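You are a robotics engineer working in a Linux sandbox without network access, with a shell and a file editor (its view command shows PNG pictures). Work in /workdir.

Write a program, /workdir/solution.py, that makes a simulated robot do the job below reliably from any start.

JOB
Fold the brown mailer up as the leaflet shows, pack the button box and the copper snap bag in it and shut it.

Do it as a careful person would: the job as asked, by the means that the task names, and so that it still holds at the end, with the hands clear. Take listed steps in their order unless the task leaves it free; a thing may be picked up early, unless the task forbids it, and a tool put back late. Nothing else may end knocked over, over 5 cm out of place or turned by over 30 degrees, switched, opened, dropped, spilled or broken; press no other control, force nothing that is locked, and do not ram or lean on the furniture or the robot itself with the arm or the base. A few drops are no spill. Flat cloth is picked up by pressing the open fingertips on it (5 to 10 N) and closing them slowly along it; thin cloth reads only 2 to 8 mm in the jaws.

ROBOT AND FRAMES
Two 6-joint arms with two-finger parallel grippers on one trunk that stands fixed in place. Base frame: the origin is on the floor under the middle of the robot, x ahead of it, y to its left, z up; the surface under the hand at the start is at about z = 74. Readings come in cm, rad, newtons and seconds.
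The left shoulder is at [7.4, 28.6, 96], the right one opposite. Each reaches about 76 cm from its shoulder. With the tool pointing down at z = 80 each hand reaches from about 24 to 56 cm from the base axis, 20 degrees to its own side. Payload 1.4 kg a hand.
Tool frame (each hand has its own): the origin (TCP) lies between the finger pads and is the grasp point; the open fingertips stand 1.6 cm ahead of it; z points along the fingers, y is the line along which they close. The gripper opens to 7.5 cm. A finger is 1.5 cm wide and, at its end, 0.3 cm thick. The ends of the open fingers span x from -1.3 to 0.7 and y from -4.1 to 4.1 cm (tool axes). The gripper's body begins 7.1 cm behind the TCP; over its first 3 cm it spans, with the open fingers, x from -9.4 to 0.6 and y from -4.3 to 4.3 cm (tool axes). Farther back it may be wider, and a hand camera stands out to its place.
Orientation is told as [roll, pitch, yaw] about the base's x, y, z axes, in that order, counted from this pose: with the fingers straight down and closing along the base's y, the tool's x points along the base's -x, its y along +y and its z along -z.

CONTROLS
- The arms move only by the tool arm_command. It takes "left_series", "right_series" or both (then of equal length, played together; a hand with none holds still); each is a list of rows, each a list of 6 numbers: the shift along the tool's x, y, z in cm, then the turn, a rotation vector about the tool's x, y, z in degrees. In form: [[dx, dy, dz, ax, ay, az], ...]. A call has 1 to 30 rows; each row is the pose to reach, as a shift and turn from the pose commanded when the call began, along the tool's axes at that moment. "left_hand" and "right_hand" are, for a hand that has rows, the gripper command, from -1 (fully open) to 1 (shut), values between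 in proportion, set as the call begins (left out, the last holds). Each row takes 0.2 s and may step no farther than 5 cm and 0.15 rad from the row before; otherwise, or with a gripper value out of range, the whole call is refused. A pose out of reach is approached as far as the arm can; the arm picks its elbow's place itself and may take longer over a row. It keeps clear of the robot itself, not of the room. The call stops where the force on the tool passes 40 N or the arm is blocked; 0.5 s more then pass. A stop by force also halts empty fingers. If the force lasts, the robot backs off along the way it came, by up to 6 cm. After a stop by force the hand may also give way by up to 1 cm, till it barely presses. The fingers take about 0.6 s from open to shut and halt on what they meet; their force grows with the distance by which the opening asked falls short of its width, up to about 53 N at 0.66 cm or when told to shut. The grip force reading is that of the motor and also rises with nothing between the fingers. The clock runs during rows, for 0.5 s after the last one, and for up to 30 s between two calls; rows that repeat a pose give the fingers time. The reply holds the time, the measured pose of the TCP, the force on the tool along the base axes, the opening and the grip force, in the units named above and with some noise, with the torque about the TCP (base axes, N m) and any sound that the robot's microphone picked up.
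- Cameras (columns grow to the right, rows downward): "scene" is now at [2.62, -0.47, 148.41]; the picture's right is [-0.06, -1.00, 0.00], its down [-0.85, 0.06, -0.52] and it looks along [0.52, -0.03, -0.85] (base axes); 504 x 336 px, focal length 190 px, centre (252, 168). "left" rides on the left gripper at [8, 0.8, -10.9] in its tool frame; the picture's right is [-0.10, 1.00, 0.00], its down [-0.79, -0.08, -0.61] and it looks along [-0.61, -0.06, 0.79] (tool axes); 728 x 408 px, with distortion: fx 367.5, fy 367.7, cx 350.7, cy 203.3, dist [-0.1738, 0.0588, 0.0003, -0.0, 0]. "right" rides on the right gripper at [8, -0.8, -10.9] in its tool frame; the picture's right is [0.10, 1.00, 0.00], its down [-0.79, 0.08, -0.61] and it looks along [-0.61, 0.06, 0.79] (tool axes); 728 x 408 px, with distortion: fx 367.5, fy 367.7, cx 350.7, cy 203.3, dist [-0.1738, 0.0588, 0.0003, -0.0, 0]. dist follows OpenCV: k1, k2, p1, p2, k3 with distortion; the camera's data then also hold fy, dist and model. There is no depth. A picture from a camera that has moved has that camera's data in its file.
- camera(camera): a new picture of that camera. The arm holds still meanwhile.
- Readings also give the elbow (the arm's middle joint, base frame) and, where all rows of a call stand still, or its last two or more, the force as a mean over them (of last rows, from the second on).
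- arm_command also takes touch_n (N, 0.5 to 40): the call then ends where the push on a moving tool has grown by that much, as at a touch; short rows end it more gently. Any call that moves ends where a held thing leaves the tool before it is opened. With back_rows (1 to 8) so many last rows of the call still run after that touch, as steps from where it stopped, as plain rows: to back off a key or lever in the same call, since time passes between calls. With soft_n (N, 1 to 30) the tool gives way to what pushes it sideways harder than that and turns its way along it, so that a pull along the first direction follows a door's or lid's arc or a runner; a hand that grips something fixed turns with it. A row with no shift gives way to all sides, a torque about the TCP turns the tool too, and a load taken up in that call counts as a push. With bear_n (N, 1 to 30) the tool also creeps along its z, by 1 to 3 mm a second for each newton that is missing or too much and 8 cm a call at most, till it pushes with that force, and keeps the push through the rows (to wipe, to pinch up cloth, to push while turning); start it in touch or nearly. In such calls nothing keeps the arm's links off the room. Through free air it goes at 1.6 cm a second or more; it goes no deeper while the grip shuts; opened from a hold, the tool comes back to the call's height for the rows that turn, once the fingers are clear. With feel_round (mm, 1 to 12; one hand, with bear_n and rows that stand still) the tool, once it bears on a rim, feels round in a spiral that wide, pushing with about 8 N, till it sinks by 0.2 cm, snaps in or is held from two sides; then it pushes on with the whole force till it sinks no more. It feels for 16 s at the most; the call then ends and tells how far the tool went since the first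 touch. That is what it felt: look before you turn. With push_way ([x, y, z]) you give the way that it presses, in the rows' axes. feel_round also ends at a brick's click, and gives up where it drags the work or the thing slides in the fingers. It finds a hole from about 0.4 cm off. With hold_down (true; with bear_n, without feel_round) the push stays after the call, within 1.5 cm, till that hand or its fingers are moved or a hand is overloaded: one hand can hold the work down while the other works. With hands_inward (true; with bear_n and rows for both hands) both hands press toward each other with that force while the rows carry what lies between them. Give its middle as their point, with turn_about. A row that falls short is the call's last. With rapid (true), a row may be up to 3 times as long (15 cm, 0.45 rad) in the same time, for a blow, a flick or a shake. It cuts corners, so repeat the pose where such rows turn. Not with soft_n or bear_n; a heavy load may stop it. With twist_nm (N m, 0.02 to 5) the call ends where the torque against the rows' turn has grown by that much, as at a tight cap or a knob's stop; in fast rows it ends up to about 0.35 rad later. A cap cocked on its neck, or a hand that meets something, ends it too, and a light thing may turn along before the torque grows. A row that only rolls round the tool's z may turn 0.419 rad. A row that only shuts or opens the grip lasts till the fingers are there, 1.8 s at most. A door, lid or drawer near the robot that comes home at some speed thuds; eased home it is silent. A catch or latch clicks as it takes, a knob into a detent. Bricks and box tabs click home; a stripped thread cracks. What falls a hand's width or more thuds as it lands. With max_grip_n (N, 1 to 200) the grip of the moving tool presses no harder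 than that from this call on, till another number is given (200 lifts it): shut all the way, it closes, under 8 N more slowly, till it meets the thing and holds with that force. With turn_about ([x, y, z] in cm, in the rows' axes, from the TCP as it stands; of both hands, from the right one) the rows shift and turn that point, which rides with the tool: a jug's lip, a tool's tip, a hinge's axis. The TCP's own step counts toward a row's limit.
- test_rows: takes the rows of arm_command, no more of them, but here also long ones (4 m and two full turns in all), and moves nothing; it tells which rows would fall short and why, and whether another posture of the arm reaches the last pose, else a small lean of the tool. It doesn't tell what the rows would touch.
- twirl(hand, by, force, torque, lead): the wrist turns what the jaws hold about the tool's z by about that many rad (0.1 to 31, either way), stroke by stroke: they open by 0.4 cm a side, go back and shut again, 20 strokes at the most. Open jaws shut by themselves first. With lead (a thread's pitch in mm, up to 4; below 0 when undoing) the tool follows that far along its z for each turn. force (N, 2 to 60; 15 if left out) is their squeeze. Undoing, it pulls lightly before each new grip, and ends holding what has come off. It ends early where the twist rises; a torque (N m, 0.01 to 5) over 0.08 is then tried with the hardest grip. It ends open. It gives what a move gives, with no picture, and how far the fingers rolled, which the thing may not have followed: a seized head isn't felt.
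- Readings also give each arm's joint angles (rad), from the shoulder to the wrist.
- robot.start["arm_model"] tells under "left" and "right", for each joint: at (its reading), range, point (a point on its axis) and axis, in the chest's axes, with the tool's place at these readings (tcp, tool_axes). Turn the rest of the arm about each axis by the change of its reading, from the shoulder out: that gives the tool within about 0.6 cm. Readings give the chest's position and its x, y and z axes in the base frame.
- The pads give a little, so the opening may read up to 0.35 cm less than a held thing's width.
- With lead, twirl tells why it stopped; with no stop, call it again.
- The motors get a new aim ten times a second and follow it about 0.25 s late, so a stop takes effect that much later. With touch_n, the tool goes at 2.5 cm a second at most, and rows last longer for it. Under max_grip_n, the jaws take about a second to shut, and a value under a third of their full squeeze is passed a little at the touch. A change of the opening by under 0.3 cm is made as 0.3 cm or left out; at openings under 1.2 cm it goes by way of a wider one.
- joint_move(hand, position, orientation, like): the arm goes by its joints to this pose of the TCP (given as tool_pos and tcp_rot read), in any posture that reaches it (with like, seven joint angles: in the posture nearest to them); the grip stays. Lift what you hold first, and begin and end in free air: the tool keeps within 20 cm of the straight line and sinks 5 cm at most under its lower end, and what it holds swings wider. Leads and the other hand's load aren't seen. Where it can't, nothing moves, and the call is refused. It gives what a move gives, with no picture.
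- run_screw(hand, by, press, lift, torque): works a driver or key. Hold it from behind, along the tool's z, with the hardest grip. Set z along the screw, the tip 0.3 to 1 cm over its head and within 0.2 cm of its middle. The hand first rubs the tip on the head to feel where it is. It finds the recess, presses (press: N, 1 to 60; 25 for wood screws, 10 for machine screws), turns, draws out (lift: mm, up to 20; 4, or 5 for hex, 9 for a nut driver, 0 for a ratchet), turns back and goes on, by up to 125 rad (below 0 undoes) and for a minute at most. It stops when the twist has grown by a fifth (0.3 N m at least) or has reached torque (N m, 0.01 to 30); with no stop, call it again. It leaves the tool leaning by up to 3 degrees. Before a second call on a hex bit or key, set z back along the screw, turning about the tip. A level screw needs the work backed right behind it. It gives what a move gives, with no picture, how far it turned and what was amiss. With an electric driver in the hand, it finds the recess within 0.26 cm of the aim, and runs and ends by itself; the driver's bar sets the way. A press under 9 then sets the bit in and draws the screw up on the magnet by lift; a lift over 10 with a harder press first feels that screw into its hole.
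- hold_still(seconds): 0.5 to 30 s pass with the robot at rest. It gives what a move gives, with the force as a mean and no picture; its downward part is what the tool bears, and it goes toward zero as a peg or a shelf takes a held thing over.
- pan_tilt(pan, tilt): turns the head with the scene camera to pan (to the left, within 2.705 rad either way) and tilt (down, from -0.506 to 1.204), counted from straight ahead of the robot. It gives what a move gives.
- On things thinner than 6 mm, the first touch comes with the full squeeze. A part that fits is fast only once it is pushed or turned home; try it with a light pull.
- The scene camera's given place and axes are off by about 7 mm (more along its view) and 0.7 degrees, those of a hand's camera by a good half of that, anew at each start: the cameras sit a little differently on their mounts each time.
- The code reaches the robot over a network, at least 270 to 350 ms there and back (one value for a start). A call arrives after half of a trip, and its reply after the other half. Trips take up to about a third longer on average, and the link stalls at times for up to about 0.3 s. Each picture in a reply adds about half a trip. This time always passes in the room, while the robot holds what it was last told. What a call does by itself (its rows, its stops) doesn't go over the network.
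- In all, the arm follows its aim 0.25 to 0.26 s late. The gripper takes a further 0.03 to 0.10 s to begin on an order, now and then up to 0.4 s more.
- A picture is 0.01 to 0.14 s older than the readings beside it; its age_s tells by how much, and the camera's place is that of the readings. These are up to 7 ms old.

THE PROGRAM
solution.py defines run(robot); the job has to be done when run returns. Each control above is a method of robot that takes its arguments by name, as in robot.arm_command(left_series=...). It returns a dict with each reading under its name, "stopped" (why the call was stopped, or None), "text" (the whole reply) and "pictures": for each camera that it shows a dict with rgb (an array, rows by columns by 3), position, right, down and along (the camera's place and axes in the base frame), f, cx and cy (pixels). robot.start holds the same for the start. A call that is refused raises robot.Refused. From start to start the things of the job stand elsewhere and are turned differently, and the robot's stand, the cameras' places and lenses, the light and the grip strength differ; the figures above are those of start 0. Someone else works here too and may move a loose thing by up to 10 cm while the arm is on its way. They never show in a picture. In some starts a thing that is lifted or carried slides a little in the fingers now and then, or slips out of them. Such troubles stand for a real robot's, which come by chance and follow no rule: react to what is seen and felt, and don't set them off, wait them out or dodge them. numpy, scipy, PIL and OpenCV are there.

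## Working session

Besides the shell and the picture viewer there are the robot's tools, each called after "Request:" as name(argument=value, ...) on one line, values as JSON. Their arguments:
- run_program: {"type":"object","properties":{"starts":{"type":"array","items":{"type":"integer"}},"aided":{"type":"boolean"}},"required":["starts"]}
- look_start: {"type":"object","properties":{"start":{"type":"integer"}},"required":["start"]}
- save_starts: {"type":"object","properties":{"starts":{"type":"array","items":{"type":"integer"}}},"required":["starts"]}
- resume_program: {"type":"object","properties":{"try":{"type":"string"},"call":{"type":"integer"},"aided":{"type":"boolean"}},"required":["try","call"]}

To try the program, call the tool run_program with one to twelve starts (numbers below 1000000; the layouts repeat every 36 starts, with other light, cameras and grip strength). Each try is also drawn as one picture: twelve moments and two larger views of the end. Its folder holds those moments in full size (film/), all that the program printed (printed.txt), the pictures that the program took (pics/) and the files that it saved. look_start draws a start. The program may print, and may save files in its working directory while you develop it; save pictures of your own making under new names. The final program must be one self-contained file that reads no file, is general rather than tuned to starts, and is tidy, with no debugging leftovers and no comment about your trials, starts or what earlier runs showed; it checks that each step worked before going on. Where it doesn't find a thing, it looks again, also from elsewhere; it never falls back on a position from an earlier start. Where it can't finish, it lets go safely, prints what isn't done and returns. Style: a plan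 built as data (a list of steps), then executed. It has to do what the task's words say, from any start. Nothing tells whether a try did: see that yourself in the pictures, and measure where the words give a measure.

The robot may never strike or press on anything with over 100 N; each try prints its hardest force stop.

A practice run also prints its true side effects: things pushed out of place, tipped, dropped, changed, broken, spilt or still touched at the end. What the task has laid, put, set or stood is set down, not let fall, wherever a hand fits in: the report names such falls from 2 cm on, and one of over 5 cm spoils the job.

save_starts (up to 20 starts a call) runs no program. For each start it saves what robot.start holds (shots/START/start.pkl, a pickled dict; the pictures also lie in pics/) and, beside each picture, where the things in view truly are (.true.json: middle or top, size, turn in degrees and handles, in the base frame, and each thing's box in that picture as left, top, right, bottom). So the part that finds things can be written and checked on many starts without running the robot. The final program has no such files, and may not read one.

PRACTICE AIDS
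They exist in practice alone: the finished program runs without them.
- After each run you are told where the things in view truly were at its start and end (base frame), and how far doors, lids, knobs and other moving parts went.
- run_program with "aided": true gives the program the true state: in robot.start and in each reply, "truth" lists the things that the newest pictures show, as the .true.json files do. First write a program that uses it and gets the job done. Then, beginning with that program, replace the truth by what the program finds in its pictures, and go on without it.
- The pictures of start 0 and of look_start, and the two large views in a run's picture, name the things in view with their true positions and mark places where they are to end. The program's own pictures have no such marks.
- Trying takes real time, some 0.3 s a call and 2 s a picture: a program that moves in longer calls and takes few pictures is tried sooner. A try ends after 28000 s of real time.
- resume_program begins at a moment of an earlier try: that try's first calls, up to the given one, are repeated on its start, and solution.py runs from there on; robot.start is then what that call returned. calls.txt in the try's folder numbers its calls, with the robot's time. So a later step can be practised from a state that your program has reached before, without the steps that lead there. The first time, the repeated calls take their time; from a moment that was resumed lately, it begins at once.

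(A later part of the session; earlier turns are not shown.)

```bash
cd /workdir; cat src/e_vision.py src/f_items.py
```

```text
# ---------------------------------------------------------------------------------------- pictures

def make_marks():
    """Points along the panels' edges and round the two slots: owner, point, way out of the card."""
    slots = [np.array([(8 * s, -1.1), (8 * s, 1.1), (8.41 * s, 1.1), (8.41 * s, -1.1)][::s]) for s in (1, -1)]
    owners, points, outward = [], [], []
    for owner, loop in [*enumerate(OUTLINES), *((0, slot) for slot in slots)]:
        for a, b in zip(loop, np.roll(loop, -1, 0)):
            count = max(1, round(np.linalg.norm(b - a) / 0.5))
            owners += [owner] * count
            points += [[*(a + (b - a) * (k + 0.5) / count), 0] for k in range(count)]
            outward += [cross([*unit(b - a), 0], UP)] * count
    return np.array(owners), np.array(points), np.array(outward)


MARK_OWNER, MARKS, MARK_OUT = make_marks()
CORNER_OWNER = np.repeat(np.arange(len(NAMES)), [len(outline) for outline in OUTLINES])
CORNERS = np.pad(np.vstack(OUTLINES), [(0, 0), (0, 1)])
MARK_IN_SLOT = (MARK_OWNER == 0) & (np.abs(MARKS[:, :2]) < [8.6, 2]).all(1)


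def first_panel(frames, eye, points):
    """The panel that the ray to each point meets first (-1: none), and at what share of the way."""
    found, share = np.full(len(points), -1), np.full(len(points), np.inf)
    for i, F in enumerate(frames):
        start, rays = (eye - F[:3, 3]) @ F[:3, :3], (points - eye) @ F[:3, :3]
        t = (np.sign(start[2]) * CARD / 2 - start[2]) / (rays[:, 2] + 1e-12)
        hits = start[:2] + t[:, None] * rays[:, :2]
        k = np.flatnonzero((t > 0) & (t < share) & (hits > OUTLINES[i].min(0)).all(1)
                           & (hits < OUTLINES[i].max(0)).all(1))
        k = k[inside(OUTLINES[i], hits[k])]
        found[k], share[k] = i, t[k]
    return found, share


def camera_pose(picture):
    return pose(picture['position'], frame(picture['along'], np.asarray(picture['right'])))


class Sheet:
    """A level grid over the table, on which pictures are laid out as if seen from above."""

    def __init__(self, middle, half, scale, height=0.):
        self.corner, self.scale, self.z = np.asarray(middle[:2]) - half, scale, TABLE + height
        self.shape = tuple((2 * scale * np.broadcast_to(half, 2)).astype(int) + 1)
        self.points = self.at(grid(*map(np.arange, self.shape)))

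    def at(self, cells):
        return np.c_[self.corner + np.atleast_2d(cells) / self.scale, np.full(len(np.atleast_2d(cells)), self.z)]


class View:
    """A picture.  Hue, the log of green over red, is low on the table, higher on card, highest on grey.

    Of the two tones, which shade hardly changes, one is higher on wood than on card, the other on grey.
    """

    def __init__(self, camera, picture):
        self.camera, self.given = camera, camera_pose(picture)
        self.focal = np.array([picture['f'], picture.get('fy', picture['f'])])
        self.centre, self.distortion = np.array([picture['cx'], picture['cy']]), picture.get('dist', (0, 0))
        rgb = picture['rgb'].astype(np.float32) + 5
        red, green, blue = np.moveaxis(rgb, 2, 0)
        red[:] = np.where(red > 254, np.maximum(red, green * (green / blue)**0.65), red)    # mend burnt-out red
        rgb = gaussian_filter(rgb, (0.7, 0.7, 0))
        soft = np.log(gaussian_filter(rgb, (0.8, 0.8, 0)))
        self.light, self.hue, self.blue = np.log(rgb[..., 1]), soft[..., 1] - soft[..., 0], soft[..., 2] - soft[..., 0]
        self.free = np.pad(np.ones(np.array(self.hue.shape) - 4, np.float32), 2)
        self.tones = np.stack([self.blue - 3.2 * self.hue + 0.09 * soft[..., 1], self.hue - 0.06 * soft[..., 1]])
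        self.C, self.table_hue, self.card = self.given, None, None

    def project(self, points):
        seen = (points - self.C[:3, 3]) @ self.C[:3, :3]
        flat = seen[:, :2] / np.maximum(seen[:, 2:], 0.01)
        flat /= np.maximum(1, np.linalg.norm(flat, axis=1, keepdims=True) / 2)
        r2 = (flat**2).sum(1, keepdims=True)
        return flat * (1 + self.distortion[0] * r2 + self.distortion[1] * r2**2) * self.focal + self.centre

    @staticmethod
    def sample(image, pixels):
        return map_coordinates(image, [pixels[..., 1], pixels[..., 0]], order=1)

    def hide(self, parts, rim):
        """Leave out what these convex parts cover, and a rim of so many pixels."""
        for part in parts:
            part = part[(part - self.C[:3, 3]) @ self.C[:3, 2] > 2]
            if len(part) > 2:
                hull = cv2.convexHull(self.project(part).astype(np.int32))
                cv2.fillConvexPoly(self.free, hull, 0)
                cv2.polylines(self.free, [hull], True, 0, 2 * rim + 1)

    def lay(self, sheet, *images):
        pixels = self.project(sheet.points)
        return [self.sample(image, pixels).reshape(sheet.shape) for image in images]

    def learn_colours(self, middle):
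        """Split the brown round a point into table and card; gives the table's hue and the card's tones."""
        hue, blue, free, *tones = self.lay(Sheet(middle, 30, 2), self.hue, self.blue, self.free, *self.tones)
        brown = (free > 0.5) & (blue < -0.25) & (hue > -0.55) & (hue < -0.06)
        if brown.sum() < 200:
            raise Trouble('the table is not in view')
        table, card = np.percentile(hue[brown], [10, 90])
        for _ in range(4):
            table, card = (np.median(hue[brown & (s * (hue - (table + card) / 2) >= 0)]) for s in (-1, 1))
        return table, np.array([np.median(tone[brown & (np.abs(hue - card) < 0.02)]) for tone in tones])

    def use_colours(self, table_hue, card_tones):
        """Mark the card with 1, other things with -1 and the arms with 0."""
        wood, grey = self.tones - card_tones[:, None, None]
        self.table_hue = table_hue
        self.card = np.clip(np.minimum(0.12 - np.abs(wood), 0.07 - grey) / 0.04, -1, 1) * self.free

    def cover(self, frames):
        """By how many square cm the card within the mailer's outline outweighs other things."""
        corners = (self.project(place_points(frames, CORNER_OWNER, CORNERS)) * 16).astype(np.int32)
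        mask = np.zeros(self.card.shape, np.uint8)
        for i in range(len(NAMES)):
            cv2.fillPoly(mask, [corners[CORNER_OWNER == i]], 1, shift=4)
        scale = np.linalg.norm(frames[0, :3, 3] - self.C[:3, 3]) / self.focal[0]
        return cv2.mean(self.card, mask)[0] * cv2.countNonZero(mask) * scale**2

    def seek(self, M, reach, turns, pull=0.):
        """The pose near M at which the flat blank's outline covers most card."""
        small, large = Sheet(M[:3, 3], 30, 2), Sheet(M[:3, 3], 30 + reach, 2)
        card, shifts = self.lay(large, self.card)[0], Sheet([0, 0], reach, 2).points * [1, 1, 0]
        options = []
        for turn in turns:
            turned, shape = M @ pose(0 * UP, rot(UP, turn)), np.zeros(small.shape, np.float32)
            corners = (apply(turned, CORNERS)[:, :2] - small.corner)[:, ::-1] * small.scale * 16
            for i in range(len(NAMES)):
                cv2.fillPoly(shape, [corners[CORNER_OWNER == i].astype(np.int32)], 1, shift=4)
            scores = cv2.matchTemplate(card, shape, cv2.TM_CCORR).ravel() - pull * ((shifts**2).sum(1) + turn**2 / 9)
            options.append((scores.max(), pose(shifts[scores.argmax()]) @ turned))
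        return max(options, key=lambda option: option[0])[1]

    def edges(self, frames, among=slice(None)):
        """The marks that should show: owner, point, pixel, normal in the picture, whether card is behind."""
        eye = self.C[:3, 3]
        facing = np.einsum('ij,ij->i', frames[:, :3, 2], eye - frames[:, :3, 3])
        k = np.arange(len(MARKS))[among]
        local = MARKS[k] + np.outer(np.sign(facing[MARK_OWNER[k]]), UP) * CARD / 2
        points = place_points(frames, MARK_OWNER[k], local)
        pixels = self.project(points)
        ok = (self.sample(self.free, pixels) > 0.5) & (
            np.abs(facing[MARK_OWNER[k]]) > 0.17 * np.linalg.norm(points - eye, axis=1))
        k, local, points, pixels = k[ok], local[ok], points[ok], pixels[ok]
        owners = MARK_OWNER[k]
        out, up = np.einsum('nij,nj->ni', frames[owners, :3, :3], MARK_OUT[k]), frames[owners, :3, 2]
        along = self.project(points + 0.05 * np.cross(up, out)) - pixels
        normals = along[:, ::-1] * [1, -1] / np.linalg.norm(along, axis=1, keepdims=True)
        spread = ((self.project(points + 0.05 * out) - pixels) * normals).sum(1, keepdims=True) / 0.05
        normals *= np.sign(spread)
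        aside = out * np.clip(2.5 / np.abs(spread), 0.2, 2)
        front = first_panel(frames, eye, points - aside)[0]
        behind, share = first_panel(frames, eye, points + aside)
        alike = np.abs(np.einsum('ij,ij->i', up, frames[behind, :3, 2])) > 0.9
        ok = (front == owners) & (first_panel(frames, eye, points - 0.1 * out)[0] == owners) & np.where(
            MARK_IN_SLOT[k], np.abs(spread[:, 0]) > 7, (behind < 0) | ((share > 0.97) & ~alike))
        return owners[ok], local[ok], pixels[ok], normals[ok], ((behind >= 0) & ~MARK_IN_SLOT[k])[ok]

    def contrast(self, pixels, normals, on_card):
        """How much like an edge of the card the picture is at these pixels."""
        step = self.sample(self.light, pixels - normals) - self.sample(self.light, pixels + normals)
        inner, outer = (self.sample(self.card, pixels + k * normals) for k in (-2.5, 2.5))
        tint = np.abs(self.sample(self.tones[0], pixels - normals) - self.sample(self.tones[0], pixels + normals))
        ok = (inner > -0.5) & (on_card | (outer < inner - 0.3))
        return ok * (self.sample(self.free, pixels) > 0.5) * (np.abs(step) + np.where(on_card, 0, tint))

    def match(self, frames, reach):
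        """Marks with an edge within reach (cm): owner, point, pixel of the edge, normal, reach in pixels."""
        owners, local, pixels, normals, on_card = self.edges(frames)
        distance = np.linalg.norm(place_points(frames, owners, local) - self.C[:3, 3], axis=1)
        span = np.maximum(reach * self.focal[0] / distance, 2)
        ticks = np.linspace(-1, 1, 2 * int(span.max(initial=2) * 1.5) + 1)
        offsets = span[:, None] * ticks
        contrast = self.contrast(pixels[:, None] + offsets[..., None] * normals[:, None], normals[:, None],
                                 on_card[:, None])
        before, here, after = contrast[:, :-2], contrast[:, 1:-1], contrast[:, 2:]
        worth = np.minimum(here, 0.2) * (here >= before) * (here >= after) * (1 - ticks[1:-1]**2 / 2)
        k = np.arange(len(owners)), worth.argmax(1)
        between = (before[k] - after[k]) / (before[k] - 2 * here[k] + after[k] - 1e-9) / 2
        offset = offsets[:, 1:-1][k] + np.clip(between, -0.5, 0.5) * span * (ticks[1] - ticks[0])
        ok = worth[k] > 0.03
        self.found, self.expected = ok.sum(), len(ok)
        return owners[ok], local[ok], (pixels + offset[:, None] * normals)[ok], normals[ok], span[ok]


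# -------------------------------------------------------------------------- the state of the world

ERRORS = {'left': slice(0, 18), 'right': slice(18, 36), 'scene': slice(36, 42)}
STAND, FOLDS, KNOWN = slice(42, 45), slice(45, 61), 61
FOLD = dict(zip(NAMES[1:], range(FOLDS.start, FOLDS.stop)))
ROLLED = 75     # a side wall springs back from this angle unless it has clicked home
LOCKED = {hand: [FOLD[name] for name in FOLD if name in ('front', 'back') or hand in name and 'wing' not in name]
          for hand in HANDS}
MADE_OUT = 0.6      # the share of the mailer's edges that a fit has to find
ARM_SPREAD = [1, 1, 1, 2, 2, 2, 0.8, 0.5, 0.4, 0.4, 0.8, 0.6, 0.25, 0.25, 0.6, 0.2, 0.2, 0.2]
SCENE_SPREAD = [0.7, 0.7, 1.2, 0.7, 0.7, 0.7]
JITTER = np.array([0.06, 0.06, 0.06, 0.12, 0.12, 0.12])


def state_frames(state):
    return on_table(*state[STAND]) @ panel_frames(dict(zip(NAMES[1:], state[FOLDS])))


class Eyes:
    """Fits the mailer's pose and folds, and the errors of the arms and cameras, to pictures."""

    def __init__(self, hands):
        self.hands, self.colours = hands, {}
        self.state = np.zeros(KNOWN)
        self.spread = np.diag(np.square(2 * ARM_SPREAD + SCENE_SPREAD + [1] * 19))
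        pictures = hands.robot.start['pictures']
        self.mounts = {hand: inverse(hands.read(hand)) @ camera_pose(pictures[hand]) for hand in HANDS}

    def place(self, view, errors):
        if view.camera == 'scene':
            return view.given @ twist(errors)
        mount = self.mounts[view.camera]
        q = joints_for(view.camera, view.given @ inverse(mount))[0]
        return true_pose(view.camera, q, view.way, errors) @ mount @ twist(errors[12:])

    def take(self, camera):
        view = View(camera, self.hands.call('camera', camera=camera)['pictures'][camera])
        view.way, view.C = self.hands.way.get(camera), None
        view.C = self.place(view, self.state[ERRORS[camera]])
        for hand in HANDS:
            parts = arm_parts(hand, self.hands.true(hand), self.hands.gap(hand))
            view.hide(parts[:3] if hand == camera else parts, 3 if camera == 'scene' else 12)
        if camera in self.colours:
            view.use_colours(*self.colours[camera])
        return view

    def misfit(self, view, state, jitter, matches):
        """Distances of the marks from their edges, and their derivatives by the state and by the jitter."""
        owners, local, pixels, normals, _ = matches
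        errors, frames = state[ERRORS[view.camera]], state_frames(state)
        C = self.place(view, errors)
        view.C = C @ twist(jitter)
        points = place_points(frames, owners, local)
        here = view.project(points)
        slope = np.column_stack([((view.project(points + 1e-3 * e) - here) * normals).sum(1) / 1e-3 for e in (X, Y, UP)])
        turning = lambda centre: np.radians(np.cross(points - centre, slope))
        by_jitter = -np.c_[slope @ C[:3, :3], turning(C[:3, 3]) @ C[:3, :3]]
        by_state = np.zeros((len(points), KNOWN))
        by_state[:, ERRORS[view.camera]] = by_jitter @ np.column_stack(
            [untwist(inverse(C) @ self.place(view, errors + 1e-3 * e)) / 1e-3 for e in np.eye(len(errors))])
        by_state[:, STAND] = np.c_[slope[:, :2], turning(frames[0, :3, 3])[:, 2]]
        for i, F in enumerate(frames[1:], 1):
            by_state[:, FOLDS.start + i - 1] = CARRIES[i, owners] * (
                turning(apply(F, CREASE_POINT[i])) @ F[:3, :3] @ CREASE_AXIS[i])
        return ((here - pixels) * normals).sum(1), by_state, by_jitter

    def fit(self, views, state, spread, reaches, hints=()):
        """The likeliest state, with its spread; hints are first matches for each view."""
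        mean = np.r_[state, np.zeros(6 * len(views))]
        known = block_diag(np.linalg.inv(spread), *[np.diag(JITTER**-2)] * len(views))
        x, jitters = mean.copy(), [slice(KNOWN + 6 * k, KNOWN + 6 * k + 6) for k in range(len(views))]
        for reach in [None] * bool(hints) + list(reaches):
            matches = [view.match(state_frames(x), reach) for view in views] if reach else hints
            for _ in range(2):
                curve, slope = known.copy(), known @ (x - mean)
                for view, jitter, match in zip(views, jitters, matches):
                    J = np.zeros((len(match[0]), len(x)))
                    distance, J[:, :KNOWN], J[:, jitter] = self.misfit(view, x, x[jitter], match)
                    weight = 1 / (1 + (3 * distance / match[-1])**2) / 1.5**2
                    curve += J.T @ (weight[:, None] * J)
                    slope += J.T @ (weight * distance)
                x = x - np.linalg.solve(curve, slope)
            for view, jitter in zip(views, jitters):
                view.C = self.place(view, x[ERRORS[view.camera]]) @ twist(x[jitter])
        return x[:KNOWN], np.linalg.inv(curve)[:KNOWN, :KNOWN]

    def find_blank(self, view):
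        """Begin with the flat blank, wherever it lies in the head's view; False if it is not made out."""
        view.use_colours(*view.learn_colours([45, 0]))
        M = view.seek(on_table(45, 0, 0), 30, range(0, 360, 6))
        self.state[STAND] = *M[:2, 3], yaw_of(M)
        self.spread[STAND, STAND], self.spread[FOLDS, FOLDS] = np.diag([9, 9, 36]), 0.01 * np.eye(len(NAMES) - 1)
        return self.calibrate(view)

    def calibrate(self, view):
        """Learn from one view of the flat blank; False if its edges were not made out."""
        M = on_table(*self.state[STAND])
        colours = self.colours.get(view.camera) or view.learn_colours(apply(M, [0, 6, 0]))
        view.use_colours(*colours)
        seeming = view.seek(M, 9, range(-12, 13, 2), pull=1)
        owners, local, pixels, normals, _ = view.edges(seeming @ panel_frames({}))
        hint = owners, local, pixels, normals, np.full(len(owners), 200)
        state, spread = self.fit([view], self.state, self.spread, (1.6, 1, 0.6, 0.35, 0.2), [hint])
        if view.found < max(50, 0.55 * view.expected):
            return False
        self.state, self.spread = state, spread
        self.colours[view.camera] = colours
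        for hand in HANDS:
            self.hands.errors[hand] = state[ERRORS[hand]]
            self.hands.goal[hand] = Aim(self.hands.true(hand))
        return True

    @staticmethod
    def search(views, guess, reach, turn):
        """The guess, moved to where the mailer's points fall on most card in all views."""
        points = place_points(panel_frames(dict(zip(NAMES[1:], guess[FOLDS]))), SKIN_OWNER[::17], SKIN[::17])
        shifts = grid(*[np.arange(-reach, reach + 1, 1.5)] * 2, [0])
        options = []
        for stand in guess[STAND] + np.outer(range(-turn, turn + 1, 6), UP):
            cloud = (apply(on_table(*stand), points) + shifts[:, None]).reshape(-1, 3)
            scores = sum(view.sample(view.card, view.project(cloud)).reshape(len(shifts), -1).mean(1) for view in views)
            options.append((scores.max(), *(stand + shifts[scores.argmax()])))
        return np.r_[guess[:STAND.start], max(options)[1:], guess[FOLDS]]

    @staticmethod
    def climb(views, guess, ranges):
        """From a guess, the pose and folds at which the mailer's outline covers most card in all views."""
        def worth(state):
            frames = state_frames(state)
            return sum(view.cover(frames) for view in views) - 0.15 * np.abs(state - guess)[FOLDS].sum()

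        state = guess
        for size in (1, 0.4):
            scans = [(i, state[i] + size * step * np.arange(-2, 3))
                     for i, step in enumerate((0.5, 0.5, 1.5), STAND.start)]
            scans += [(i, np.arange(*span, 8) if size == 1 else np.clip(state[i] + np.arange(-9, 10, 3), *span))
                      for i, span in ranges.items()]
            for i, values in scans:
                state = max([state] + [np.where(np.arange(KNOWN) == i, value, state) for value in values], key=worth)
        return state

    def refine(self, views, state, loose):
        """Fit the edges, leaving the errors as they are known; gives the fit's worth, its share of edges found, and the state."""
        doubts, state = np.where(np.isin(range(KNOWN), list(loose)), 5, 2.), state.copy()
        for hand in HANDS:
            doubts[FOLD[f'{hand} top']] = 0.01
            if state[FOLD[f'{hand} outer']] > ROLLED:
                state[LOCKED[hand]], doubts[LOCKED[hand]] = 89.5, 0.01
        spread = block_diag(self.spread[:STAND.start, :STAND.start], np.diag(doubts[STAND.start:]**2))
        cameras = [view.C for view in views]
        fitted = self.fit(views, state, spread, (1, 0.6, 0.35, 0.25))[0]
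        cover = sum(view.cover(state_frames(fitted)) for view in views)
        found, expected = np.sum([(view.found, view.expected) for view in views], axis=0)
        for view, C in zip(views, cameras):
            view.C = C
        return cover + found - 0.7 * expected, found / max(expected, 1), np.r_[state[:STAND.start], fitted[STAND.start:]]

    def track(self, views, changes):
        """Follow the mailer; changes: name of a fold -> the angle it should have now.  False if it is not made out."""
        hoped, ranges = self.state.copy(), {}
        for name, angle in changes.items():
            i = FOLD[name]
            hoped[i], ranges[i] = angle, (min(angle - 10, self.state[i] - 10, 0), max(angle, self.state[i]) + 25)
        guesses = [hoped, self.state][:1 + bool(changes)]
        fits = []
        for reach, turn, loose in ((10.5, 24, ranges), (21, 180, dict.fromkeys(FOLD.values(), (-10, 130)))):
            starts = guesses + [self.search(views, guess, reach, turn) for guess in guesses]
            fits += [self.refine(views, self.climb(views, start, loose), loose) for start in starts]
            _, share, state = max(fits, key=lambda fit: fit[0])
            if share > MADE_OUT:
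                self.state = state
                return True
        return False


# ------------------------------------------------------------------------------ the things to pack

def box_looks(x, y, top, body):
    """A white label with a blue stripe and a yellow disc: each feature's weight and contrast with the table."""
    stripe, disc = top * (y > 0.65), np.hypot(x + 2.3, y + 0.75) < 1.05
    return {'hue': (0.34, 0.3 * body), 'haze': (0.33, 0.3 * body - 0.55 * disc), 'light': (0.33, 0.7 * top - 0.6 * stripe)}


def bag_looks(x, y, top, body):
    """Clear film round a heap of glinting snaps, with an empty header."""
    snaps, header = (top + body) / 2 * (x < 2.2), top * (x >= 2.2)
    return {'copper': (0.6, 0.16 * snaps + 0.04 * header), 'film': (0.22, 0.08 * header - 0.1 * snaps),
            'grain': (0.18, 0.11 * snaps)}


class Item:
    """A thing to pack.  Its frame T lies on the surface under its middle, x along its long side."""

    def __init__(self, name, hand, size, gaps, berth, looks, level, likeness):
        self.name, self.hand, self.size = name, hand, np.array(size)
        self.gaps, self.berth = gaps, berth     # least and most opening while it is held; its u in the box
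        self.looks, self.level, self.likeness = looks, level, likeness
        self.T, self.in_hand, self.moved, self.packed = None, None, False, False

    def points(self, T):
        return apply(T, grid(np.linspace(-0.5, 0.5, 7), np.linspace(-0.5, 0.5, 5), [1]) * self.size)

    def seek(self, view, middle, half, scale, floor=0.):
        """The pose at which the picture is most like the item, and how much so (up to 1)."""
        sheet, cells = Sheet(middle, np.add(half, 6), scale, floor + self.level), Sheet([0, 0], 6, scale)
        blur = lambda image, cm: gaussian_filter(np.float32(image), cm * scale)
        light, hue, blue, free = (blur(image, 0.15) for image in
                                  view.lay(sheet, view.light, view.hue, view.blue, view.free))
        if free.max() < 0.9:
            return None, 0.
        free, grain = free > 0.9, blur((light - blur(light, 0.5))**2, 0.3)**0.5
        contrast = lambda image, *limits: np.clip(image - np.median(image[free]), *limits or (-9, 9)) * free
        seen = {'light': contrast(light), 'hue': contrast(hue), 'haze': contrast(blue - hue), 'grain': contrast(grain, 0, 0.15),
                'copper': contrast(blue - 2 * hue, -0.03, 0.4), 'film': contrast(hue, -0.3, 0.15)}
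        ray = view.C[:3, 3] - sheet.points.mean(0)

        def match(yaw):
            x, y, _ = (cells.points @ rot(UP, yaw)).T.reshape(3, *cells.shape)
            covers = lambda at, rim=0: np.float32(np.maximum(np.abs(x - at[0]) - self.size[0] / 2,
                                                             np.abs(y - at[1]) - self.size[1] / 2) < rim)
            top, foot, near = covers((0, 0)), covers(ray @ rot(UP, yaw) * self.level / ray[2]), covers((0, 0), 1.4)
            mean = lambda image, weights: cv2.matchTemplate(image, weights, cv2.TM_CCORR) / near.sum()
            scores = 0
            for name, (weight, model) in self.looks(x, y, top, np.maximum(top, foot)).items():
                model = blur(model, 0.15 + 0.3 / scale)
                model = near * (model - model[near > 0].mean())
                variance = mean(seen[name]**2, near) - mean(seen[name], near)**2
                scores += 2 * weight * mean(seen[name], model) / (variance + model[near > 0].var())
            cell = np.unravel_index(scores.argmax(), scores.shape)
            doubt = 0 if self.T is None else 0.03 * (1 - cosd(yaw - yaw_of(self.T)))
            return scores.max() - doubt, yaw, *sheet.at(np.add(cell, 6 * scale))[0, :2]

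        yaw = max(map(match, range(0, 360, 15)))[1]
        score, yaw, x, y = max(map(match, range(yaw - 10, yaw + 11, 2)))
        return pose(floor * UP) @ on_table(x, y, yaw), score

    def find(self, view):
        T, score = self.seek(view, [48, 0], [30, 62], 2)
        self.T = T if score > self.likeness else None
        return self.T is not None

    def lies_in(self, M, view):
        return self.seek(view, M[:3, 3], (3, 6), 3, CARD)[1] > self.likeness - 0.2


def make_items():
    return [Item('button box', 'right', (7.5, 4.5, 1.8), (3.4, 5.2), 2.3, box_looks, 1.8, 0.66),
            Item('copper snap bag', 'left', (8.8, 5.1, 1.7), (0.17, 2.), -3.5, bag_looks, 1.2, 0.63)]
```

```bash
cd /workdir; cat src/h_place.py src/i_walls.py
```

```text
# ------------------------------------------------------------------------------ placing the mailer

FACING = on_table(43.5, 0, -90)     # the front wall towards the robot, for all but the first folds
NOTCH, SHOULDER, FRONT_WAIST, BACK_WAIST, THUMB_CUT = np.array([     # hollow corners; where to come down
    [(10, 11.65, 0), (12.3, 12.3, 0)], [(7.9, 21.45, 0), (9.5, 22.6, 0)], [(13.85, -5.95, 0), (15.3, -7.4, 0)],
    [(13.85, 5.95, 0), (15.3, 7.4, 0)], [(0, -10.8, 0), (0, -13, 0)]])
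CAGES = [(a * [s, 1, 1], b * [-s, 1, 1])[::order]
         for a, b in ((FRONT_WAIST, SHOULDER), (FRONT_WAIST, BACK_WAIST), (NOTCH, NOTCH), (THUMB_CUT, SHOULDER))
         for s in (1, -1) for order in (1, -1)]


def sideways(job):
    """The pose in which the front wall lies before one hand and the lid before the other."""
    x = min(max(job.room.edge + 12, 38), job.room.far - 24.5)
    return on_table(x, 0, 0 if abs(yaw_of(job.M)) < 90 else 180) @ pose(-BLANK_MIDDLE)


def glide(start, goal, pivot, count=16):
    """Poses on the table from one to another, along which the pivot goes straight."""
    a, b, turn = apply(start, pivot), apply(goal, pivot), wrap(yaw_of(goal) - yaw_of(start))
    return [on_table(*(a + (b - a) * k)[:2], yaw_of(start) + turn * k) @ pose(-pivot) for k in np.linspace(0, 1, count)]


def posts(cage, M, corner=0, height=0., down=0., squeeze=0., before=None):
    """Aims that stand the edges of the shut fingers flat on the table, in two corners of the blank.

    When they come sliding from the pose before, they also push against the table's friction.
    """
    points, aims = [apply(M, spots[corner]) + height * UP for spots in cage], []
    for hand, spots, point, facing in zip(HANDS, cage, points, points[::-1]):
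        slide = 0 * UP if before is None else point - apply(before, spots[corner])
        out = (point - arm_base(hand)) * [1, 1, 0]
        lean = np.interp(np.linalg.norm(out), [45, 60], [0, 30])
        camera = SIDE[hand] * cross(out, UP)
        if np.linalg.norm(cage[0][0] - cage[1][0]) < 25:      # so close, the wrists have to lean apart
            out, lean, camera = SIDE[hand] * Y, 15, -X
        aims.append(tip_on(point, unit(out) * sind(lean) - UP * cosd(lean), camera,
                           squeeze * unit(facing - point) + down * (0.6 * slide / (np.linalg.norm(slide) + 0.1) - UP)))
    return aims


def cage_holds(job, cage, M):
    """Whether both hands can stand in these corners, on the table and clear of each other."""
    for corner in (1, 0):
        aims = dict(zip(HANDS, posts(cage, M, corner)))
        if (job.room.margin(apply(M, [spots[corner] for spots in cage])).min() < 1.5
                or min(reach_margin(hand, aim.T) for hand, aim in aims.items()) < 4):
            return False
    left, right = (arm_points(hand, aim.T, 0) for hand, aim in aims.items())
    return cKDTree(left).query(right)[0].min() > 5


def plan_drag(job):
    """The pair of corners by which the blank gets farthest towards its place, and its poses on the way."""
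    goal = sideways(job)
    shifted = pose(apply(goal, BLANK_MIDDLE) + 4 * X - apply(job.M, BLANK_MIDDLE)) @ job.M
    for end in (goal, shifted):
        poses = glide(job.M, end, BLANK_MIDDLE)
        cage, way = max(((cage, list(itertools.takewhile(lambda M: cage_holds(job, cage, M), poses)))
                         for cage in CAGES), key=lambda option: len(option[1]))
        if len(way) > 3:
            return cage, way
    raise Trouble('the blank cannot be reached from two sides')


def drag_blank(job):
    """Stand two fingertips in hollow corners of the flat blank and slide it between them."""
    cage, way = plan_drag(job)
    first, last = way[0], way[-1]
    go = lambda *stops, **options: job.hands.move(dict(zip(HANDS, zip(*stops))), **options)
    job.fly(dict(zip(HANDS, posts(cage, first, 1, 4))), dict.fromkeys(HANDS, 0))
    go(posts(cage, first, 1, 0.5), posts(cage, first, 1, 0, 4), posts(cage, first, 0, 0, 4, 2),
       posts(cage, first, 0, 0, 4, 4), shift=0.8)
    go(*(posts(cage, M, 0, 0, 4, 2.5, before) for before, M in zip(way, way[1:])))
    job.eyes.state[STAND] = *last[:2, 3], yaw_of(last)
    go(posts(cage, last, 0, 0, 2), posts(cage, last, 1, 0.5), posts(cage, last, 1, 5))


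def turn_box(job, goal):
    """Slide the box by its standing front wall, as far towards a pose as one grip goes."""
    poses, options = glide(job.M, goal, 0 * UP), []
    behind = mailer_points(np.eye(4), job.folds)
    behind = cKDTree(behind[behind[:, 1] > 2])

    def room(hand, M, grip):
        clear = min(behind.query(apply(inverse(M), arm_points(hand, M @ aim.T, 3)))[0].min() for aim in (grip, grip.up(6)))
        return min(reach_margin(hand, M @ grip.T), reach_margin(hand, M @ grip.up(6).T) + 4, 4 * clear - 4)

    for hand, way, u, lean in itertools.product(HANDS, (1, -1), (-4, 4), (0, 25, -15)):
        z = -UP * cosd(lean) - way * X * sind(lean)
        grip = tip_aim([u, -HALF_WIDTH - 3.5 * cosd(job.folds['front']), 3.6], z, way * X)
        margins = list(itertools.takewhile(lambda margin: margin > 6, (room(hand, M, grip) for M in poses)))
        before_lid = apply(inverse(job.M), LOOKOUT[hand].T[:3, 3])[1] < 10
        options.append((before_lid and len(margins) > 3, len(margins), min(margins, default=0) - abs(lean) / 5, hand, grip))
    _, count, _, hand, grip = max(options, key=lambda option: option[:3])
    if count < 3:
        raise Trouble('the front wall is out of reach')
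    job.to(hand, grip.up(6), 3)
    job.do(hand, [grip])
    job.do(hand, [grip] * 3, 0, max_grip_n=200)
    job.do(hand, [inverse(job.M) @ M @ grip.up(0.2) for M in poses[:count]])
    job.eyes.state[STAND] = *poses[count - 1][:2, 3], yaw_of(poses[count - 1])
    job.do(hand, [grip])
    job.do(hand, [grip] * 2, 3)
    job.do(hand, [grip.up(7)], shift=2.5)


def lay_sideways(job):
    if job.folds['front'] > 60:
        turn_box(job, sideways(job))
    else:
        drag_blank(job)


# ------------------------------------------------------------------------------- folding the walls

def across(d, x, pitch=0):
    """Maker of Aims for work on a flap that points along d, with the tool's x along the crease.

    A fingertip (at offset from the tool's middle, outwards) comes to r along d, height w and `along`
    the crease; the tool leans outwards by lean and pushes with force (along d, upwards, along x).
    """
    outwards = np.sign(cross(UP, x) @ d)

    def aim(r, w, lean, offset=0., along=0., force=(0, 0, 0)):
        z = -d * sind(lean) - UP * cosd(lean)
        return tip_aim(d * r + UP * w + x * along, z * cosd(pitch) - x * sind(pitch), x * cosd(pitch) + z * sind(pitch),
                       outwards * offset, np.column_stack([d, UP, x])[:, :len(force)] @ force)
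    return aim


def end_flap(job, way):
    """The hand and the Aim maker for the lid's end (way 1) or the front's (-1) of a sideways blank."""
    sense = np.sign(job.M[0, 0])
    return 'left' if sense * way > 0 else 'right', across(way * Y, -sense * X)


def lift_flap(job, name):
    """Pin the card behind a crease with one finger and lever the flap's edge up with the other."""
    way, hinge, edge, along = {'tuck': (1, TUCK_CREASE, TUCK_EDGE, 2.5), 'front': (-1, HALF_WIDTH, FRONT_EDGE, 3)}[name]
    hand, at = end_flap(job, way)
    reach, height = (edge - hinge) * polar(max(job.folds[name], 0))
    r = hinge + reach - 6.85

    def pinning(lean, gap, on_table=0):
        inner, outer = at(r, CARD, lean, gap / 2, along, (0, -12)), at(r + gap, 0, lean, -gap / 2, along, (0, -on_table))
        return Aim(inner.T, inner.wrench + outer.wrench)

    top = next((lean for lean in range(-42, -20, 3) if reach_margin(hand, job.M @ pinning(lean, 6).T) > 8), -21)
    job.to(hand, at(r, 3 + height, 2.3, 3.75, along), 7.5)
    job.do(hand, [at(r, CARD, 2.3, 3.75, along), pinning(2.3, 7.5, 4)], shift=1)
    job.do(hand, [pinning(2.6, 6.6, 4)] * 9, reach - 0.45, max_grip_n=15)
    job.do(hand, [pinning(top, 6.3)] * 5, turn=8.4)
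    job.do(hand, [at(r, CARD, top, 3.75, along)], 7.5, max_grip_n=200)
    job.do(hand, [at(r, 2, top + 5, 3.75, along), at(r, 7, 0, 3.75, along)], shift=2.5)


def swing(at, radii, angles, moment, lean=55, along=0.):
    """Aims that push the front or back wall round its crease with this moment (N cm)."""
    return [at(*[HALF_WIDTH, 0.15] + r * polar(k) + 0.25 * polar(k - 90), lean, 0, along, moment / r * polar(k + 90))
            for r, k in np.broadcast(radii, angles)]


def raise_front_and_back(job):
    """Fold the front and back walls far over, so that they spring back to upright."""
    (one, front), (two, back) = end_flap(job, -1), end_flap(job, 1)
    folds, over = job.folds, [105, 120, 135]
    front_down = lambda force: front(*[HALF_WIDTH, 0.15] + 4.6 * polar(143), 62, 0, 2.3, force)
    back_down = lambda force: back(*[HALF_WIDTH, 0.15] + 5.1 * polar(143), 62, 0, 0, force)
    r, lean = (2.5, 55) if folds['back'] < 25 else (1, 0)
    job.to(two, back(r + 3.7 * sind(lean), 6.5, lean), 0)
    job.do(two, [back(r, 1.3, lean), back(r, 0.44, lean), back(r, 0.44, lean, force=(0, -12))], shift=1.2)
    job.to(one, front(14, 7, 55, 0, 2.3), 0)
    job.do(one, [front(12.5, 0.6, 55, 0, 2.3), front(9.9, 0.6, 55, 0, 2.3)], shift=1.2)
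    job.do(one, swing(front, 4.8, range(15, 91, 15), 13, along=2.3) + swing(front, 4.8, over, 15, along=2.3))
    job.do(one, [front(*[HALF_WIDTH, 0.15] + 4.6 * polar(138), 62, 0, 2.3, (-6, -12))])
    if folds['back'] < 25:
        job.do(two, [back(r, 0.5, lean), back(5, 4, 55), back(29, 7, 55), back(28, 0.6, 55), back(24.4, 0.6, 55)], shift=2.5)
        job.do(two, swing(back, [19.2, 19, 18.7, 18.4], [12, 24, 36, 48], 12)
               + swing(back, [18.2, 18, 17.7, 17.4, 17.2], [62, 76, 88, 100, 110], 14))
        job.hands.wait(4)
        job.do(two, swing(back, [17.5, 18, 19, 21, 22], [100, 85, 70, 58, 45], 0) + [back(22, 5, 58)], shift=3)
    else:
        job.do(two, [back(r, 0.5, lean), back(r, 9, lean)], shift=2.5)
        job.to(two, back(22, 5, 58), 0)
    job.do(two, swing(back, 5.3, [25], 0, 58) + swing(back, 5.3, range(40, 101, 15), 14)
           + swing(back, 5.3, [112, 125, 138], 16) + [back_down((-7, -14))])
    job.hands.wait(8)
    job.both({one: [front_down((-9, -20))], two: [back_down((-9, -20))]})
    job.hands.wait(8)
    job.both({one: [front_down((-2, -3))], two: [back_down((-2, -3))]})
    returning = [137, 120, 105, 90, 75]
    job.both({one: swing(front, 4.8, returning, 0, along=2.3) + [front(14, 9, 55)],
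              two: swing(back, 5.3, returning, 0) + [back(14, 9, 55)]})


def from_side(hand, lean):
    """The tool's z and x for a hand that leans to its own side of the facing box, camera outwards."""
    return np.array([-SIDE[hand] * sind(lean), 0, -cosd(lean)]), SIDE[hand] * X


@contextlib.contextmanager
def holding(job, hand, leaning, upright, approach=9):
    """Take a panel between the fingers as it leans, and meanwhile hold it upright and push it down."""
    job.to(hand, leaning.back(approach), 3.6)
    job.do(hand, [Aim(leaning.T), Aim(upright.T)], shift=2)
    job.do(hand, [Aim(upright.T)] * 3, 0, max_grip_n=200)
    job.do(hand, [upright])
    yield upright
    job.do(hand, [Aim(upright.T)])
    job.do(hand, [Aim(upright.T)] * 2, 3)
    job.do(hand, [upright.back(9)], shift=2.5)


def holding_front_wall(job, hand):
    grip = tip_aim([4 * SIDE[hand], -HALF_WIDTH, 4.5], *from_side(hand, 45), 0, -10 * UP)
    return holding(job, hand, pose(-4.8 * cosd(job.folds['front']) * Y) @ grip, grip, 7)


def holding_lid(job, hand, push):
    """This also keeps the back wall upright, and so its ears low enough for a side wall to roll over them."""
    grip = tip_aim([6.3 * SIDE[hand], HALF_WIDTH, 10], *from_side(hand, 70), 0, -push * UP)
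    lean = 6.2 * cosd(job.folds['back']) + 4.5 * cosd(job.folds['back'] + job.folds['lid'])
    return holding(job, hand, pose(lean * Y) @ grip, grip, 10)


def fold_ears(job, hand):
    """Swing both ears of one side far in, while the other hand holds the box."""
    side = across(SIDE[hand] * X, -Y, 22)

    def at(k, moment=0., radius=3.7, w=2.4):
        r, v = crease + radius * polar(-k) + (0.3 + 0.65 * abs(cosd(k))) * polar(90 - k)
        return side(r, w, 50, 0, way * v, moment / radius * np.array([-sind(k), 0, -way * cosd(k)]))

    with holding_front_wall(job, OTHER[hand]):
        for wall, way, fold in (('front', 1, 90), ('back', -1, job.folds['back'])):
            crease = [EAR_CREASE, HALF_WIDTH + 2.4 * cosd(fold - 6)]
            if job.folds[f'{hand} {wall} ear'] < EAR_IN:
                job.to(hand, at(-18, 0, 6.5, 7), 0)
                job.do(hand, [at(-18, 0, 6), at(-18)], shift=2)
                job.do(hand, [at(k, 4) for k in np.linspace(0, 147, 10)])
                job.hands.wait(5)
                job.do(hand, [at(k) for k in np.linspace(147, 75, 5)] + [side(15, 5, 50, 0, way * 2)], shift=2)


def crease_side(job, hand):
    """Tip the box to get a finger under a side wall, stand the wall up and bend its inner part level."""
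    side, holder, hinge = across(SIDE[hand] * X, -Y, 22), OTHER[hand], np.array([HALF_LENGTH, 0.15])

    def at(wall, inner, moment=8., radius=2.6):
        arm = radius * polar(wall + inner)
        point = 6.1 * polar(wall) + 0.67 * polar(wall + 0.8 * inner) + arm + 0.45 * polar(wall + inner - 90)
        lever = point if wall < 90 else arm
        return side(*hinge + point, 55, 0, 1, moment * lever[::-1] * [-1, 1] / (lever @ lever))

    with holding_lid(job, holder, 7) as grip:
        job.to(hand, side(25, 7, 55, 0, 1), 0)
        job.do(holder, [about(SIDE[holder] * HALF_LENGTH * X, SIDE[holder] * Y, 6) @ Aim(grip.T)])
        job.do(hand, [side(23.5, 0.8, 55, 0, 1), side(20.3, 0.8, 55, 0, 1)], shift=1.2)
        job.do(holder, [grip])
        job.do(hand, [at(wall, 15, 8, np.interp(wall, [24, 72], [4.5, 2.6])) for wall in range(0, 86, 12)]
               + [at(91, inner) for inner in (15, 35, 55, 75, 92)])
        job.hands.wait(3)
        job.do(hand, [at(90, 80, 0), at(75, 70, 0), at(60, 60, 0), at(45, 40, 0), side(21, 12, 55, 0, 1)], shift=2.5)


def roll_side(job, hand):
    """Stand a side wall up with one finger and pinch its inner part down with the other until it clicks."""
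    side, start, clicks = across(SIDE[hand] * X, -Y, 31), job.folds[f'{hand} outer'], job.hands.clicks

    def behind(wall, lean, radius=4.8, push=0., back=0.):
        point = [HALF_LENGTH, 0.15] + radius * polar(wall) + 0.2 * polar(wall - 90) + back * polar(90 - lean)
        return side(*point, lean, -2.5, 0.8, push * polar(wall + 90))

    def astride(lean, gap, depth=3.):
        return side(*[9, 6.3] - depth * polar(90 - lean), lean, -gap / 2, 0.8)

    with holding_lid(job, OTHER[hand], 7):
        job.to(hand, behind(start - 8, 126 - start, back=6), 5)
        job.do(hand, [behind(start - 8, 126 - start)]
               + [behind(wall, 118 - wall, push=2) for wall in np.linspace(start, 91, 5)])
        job.do(hand, [behind(91, 0, 4.6, 1), astride(-16, 5, 1.8)])
        for gap, depth in ((3.8, 2.6), (2.8, 3)):
            job.do(hand, [astride(-16, gap, depth)] * 2, gap)
        job.do(hand, [astride(-16, 1.9)] * 4, 0, max_grip_n=25)
        for force in (35, 200, 200):
            if job.hands.clicks == clicks:
                job.do(hand, [astride(0, 1)] * 3, 0, max_grip_n=force)
                job.do(hand, [astride(-20, 2)] * 2, 0, max_grip_n=25)
        job.do(hand, [astride(-8, 1.5)] * 2, 3, max_grip_n=200)
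        job.do(hand, [astride(-8, 1.5, -5)], shift=2.5)
```

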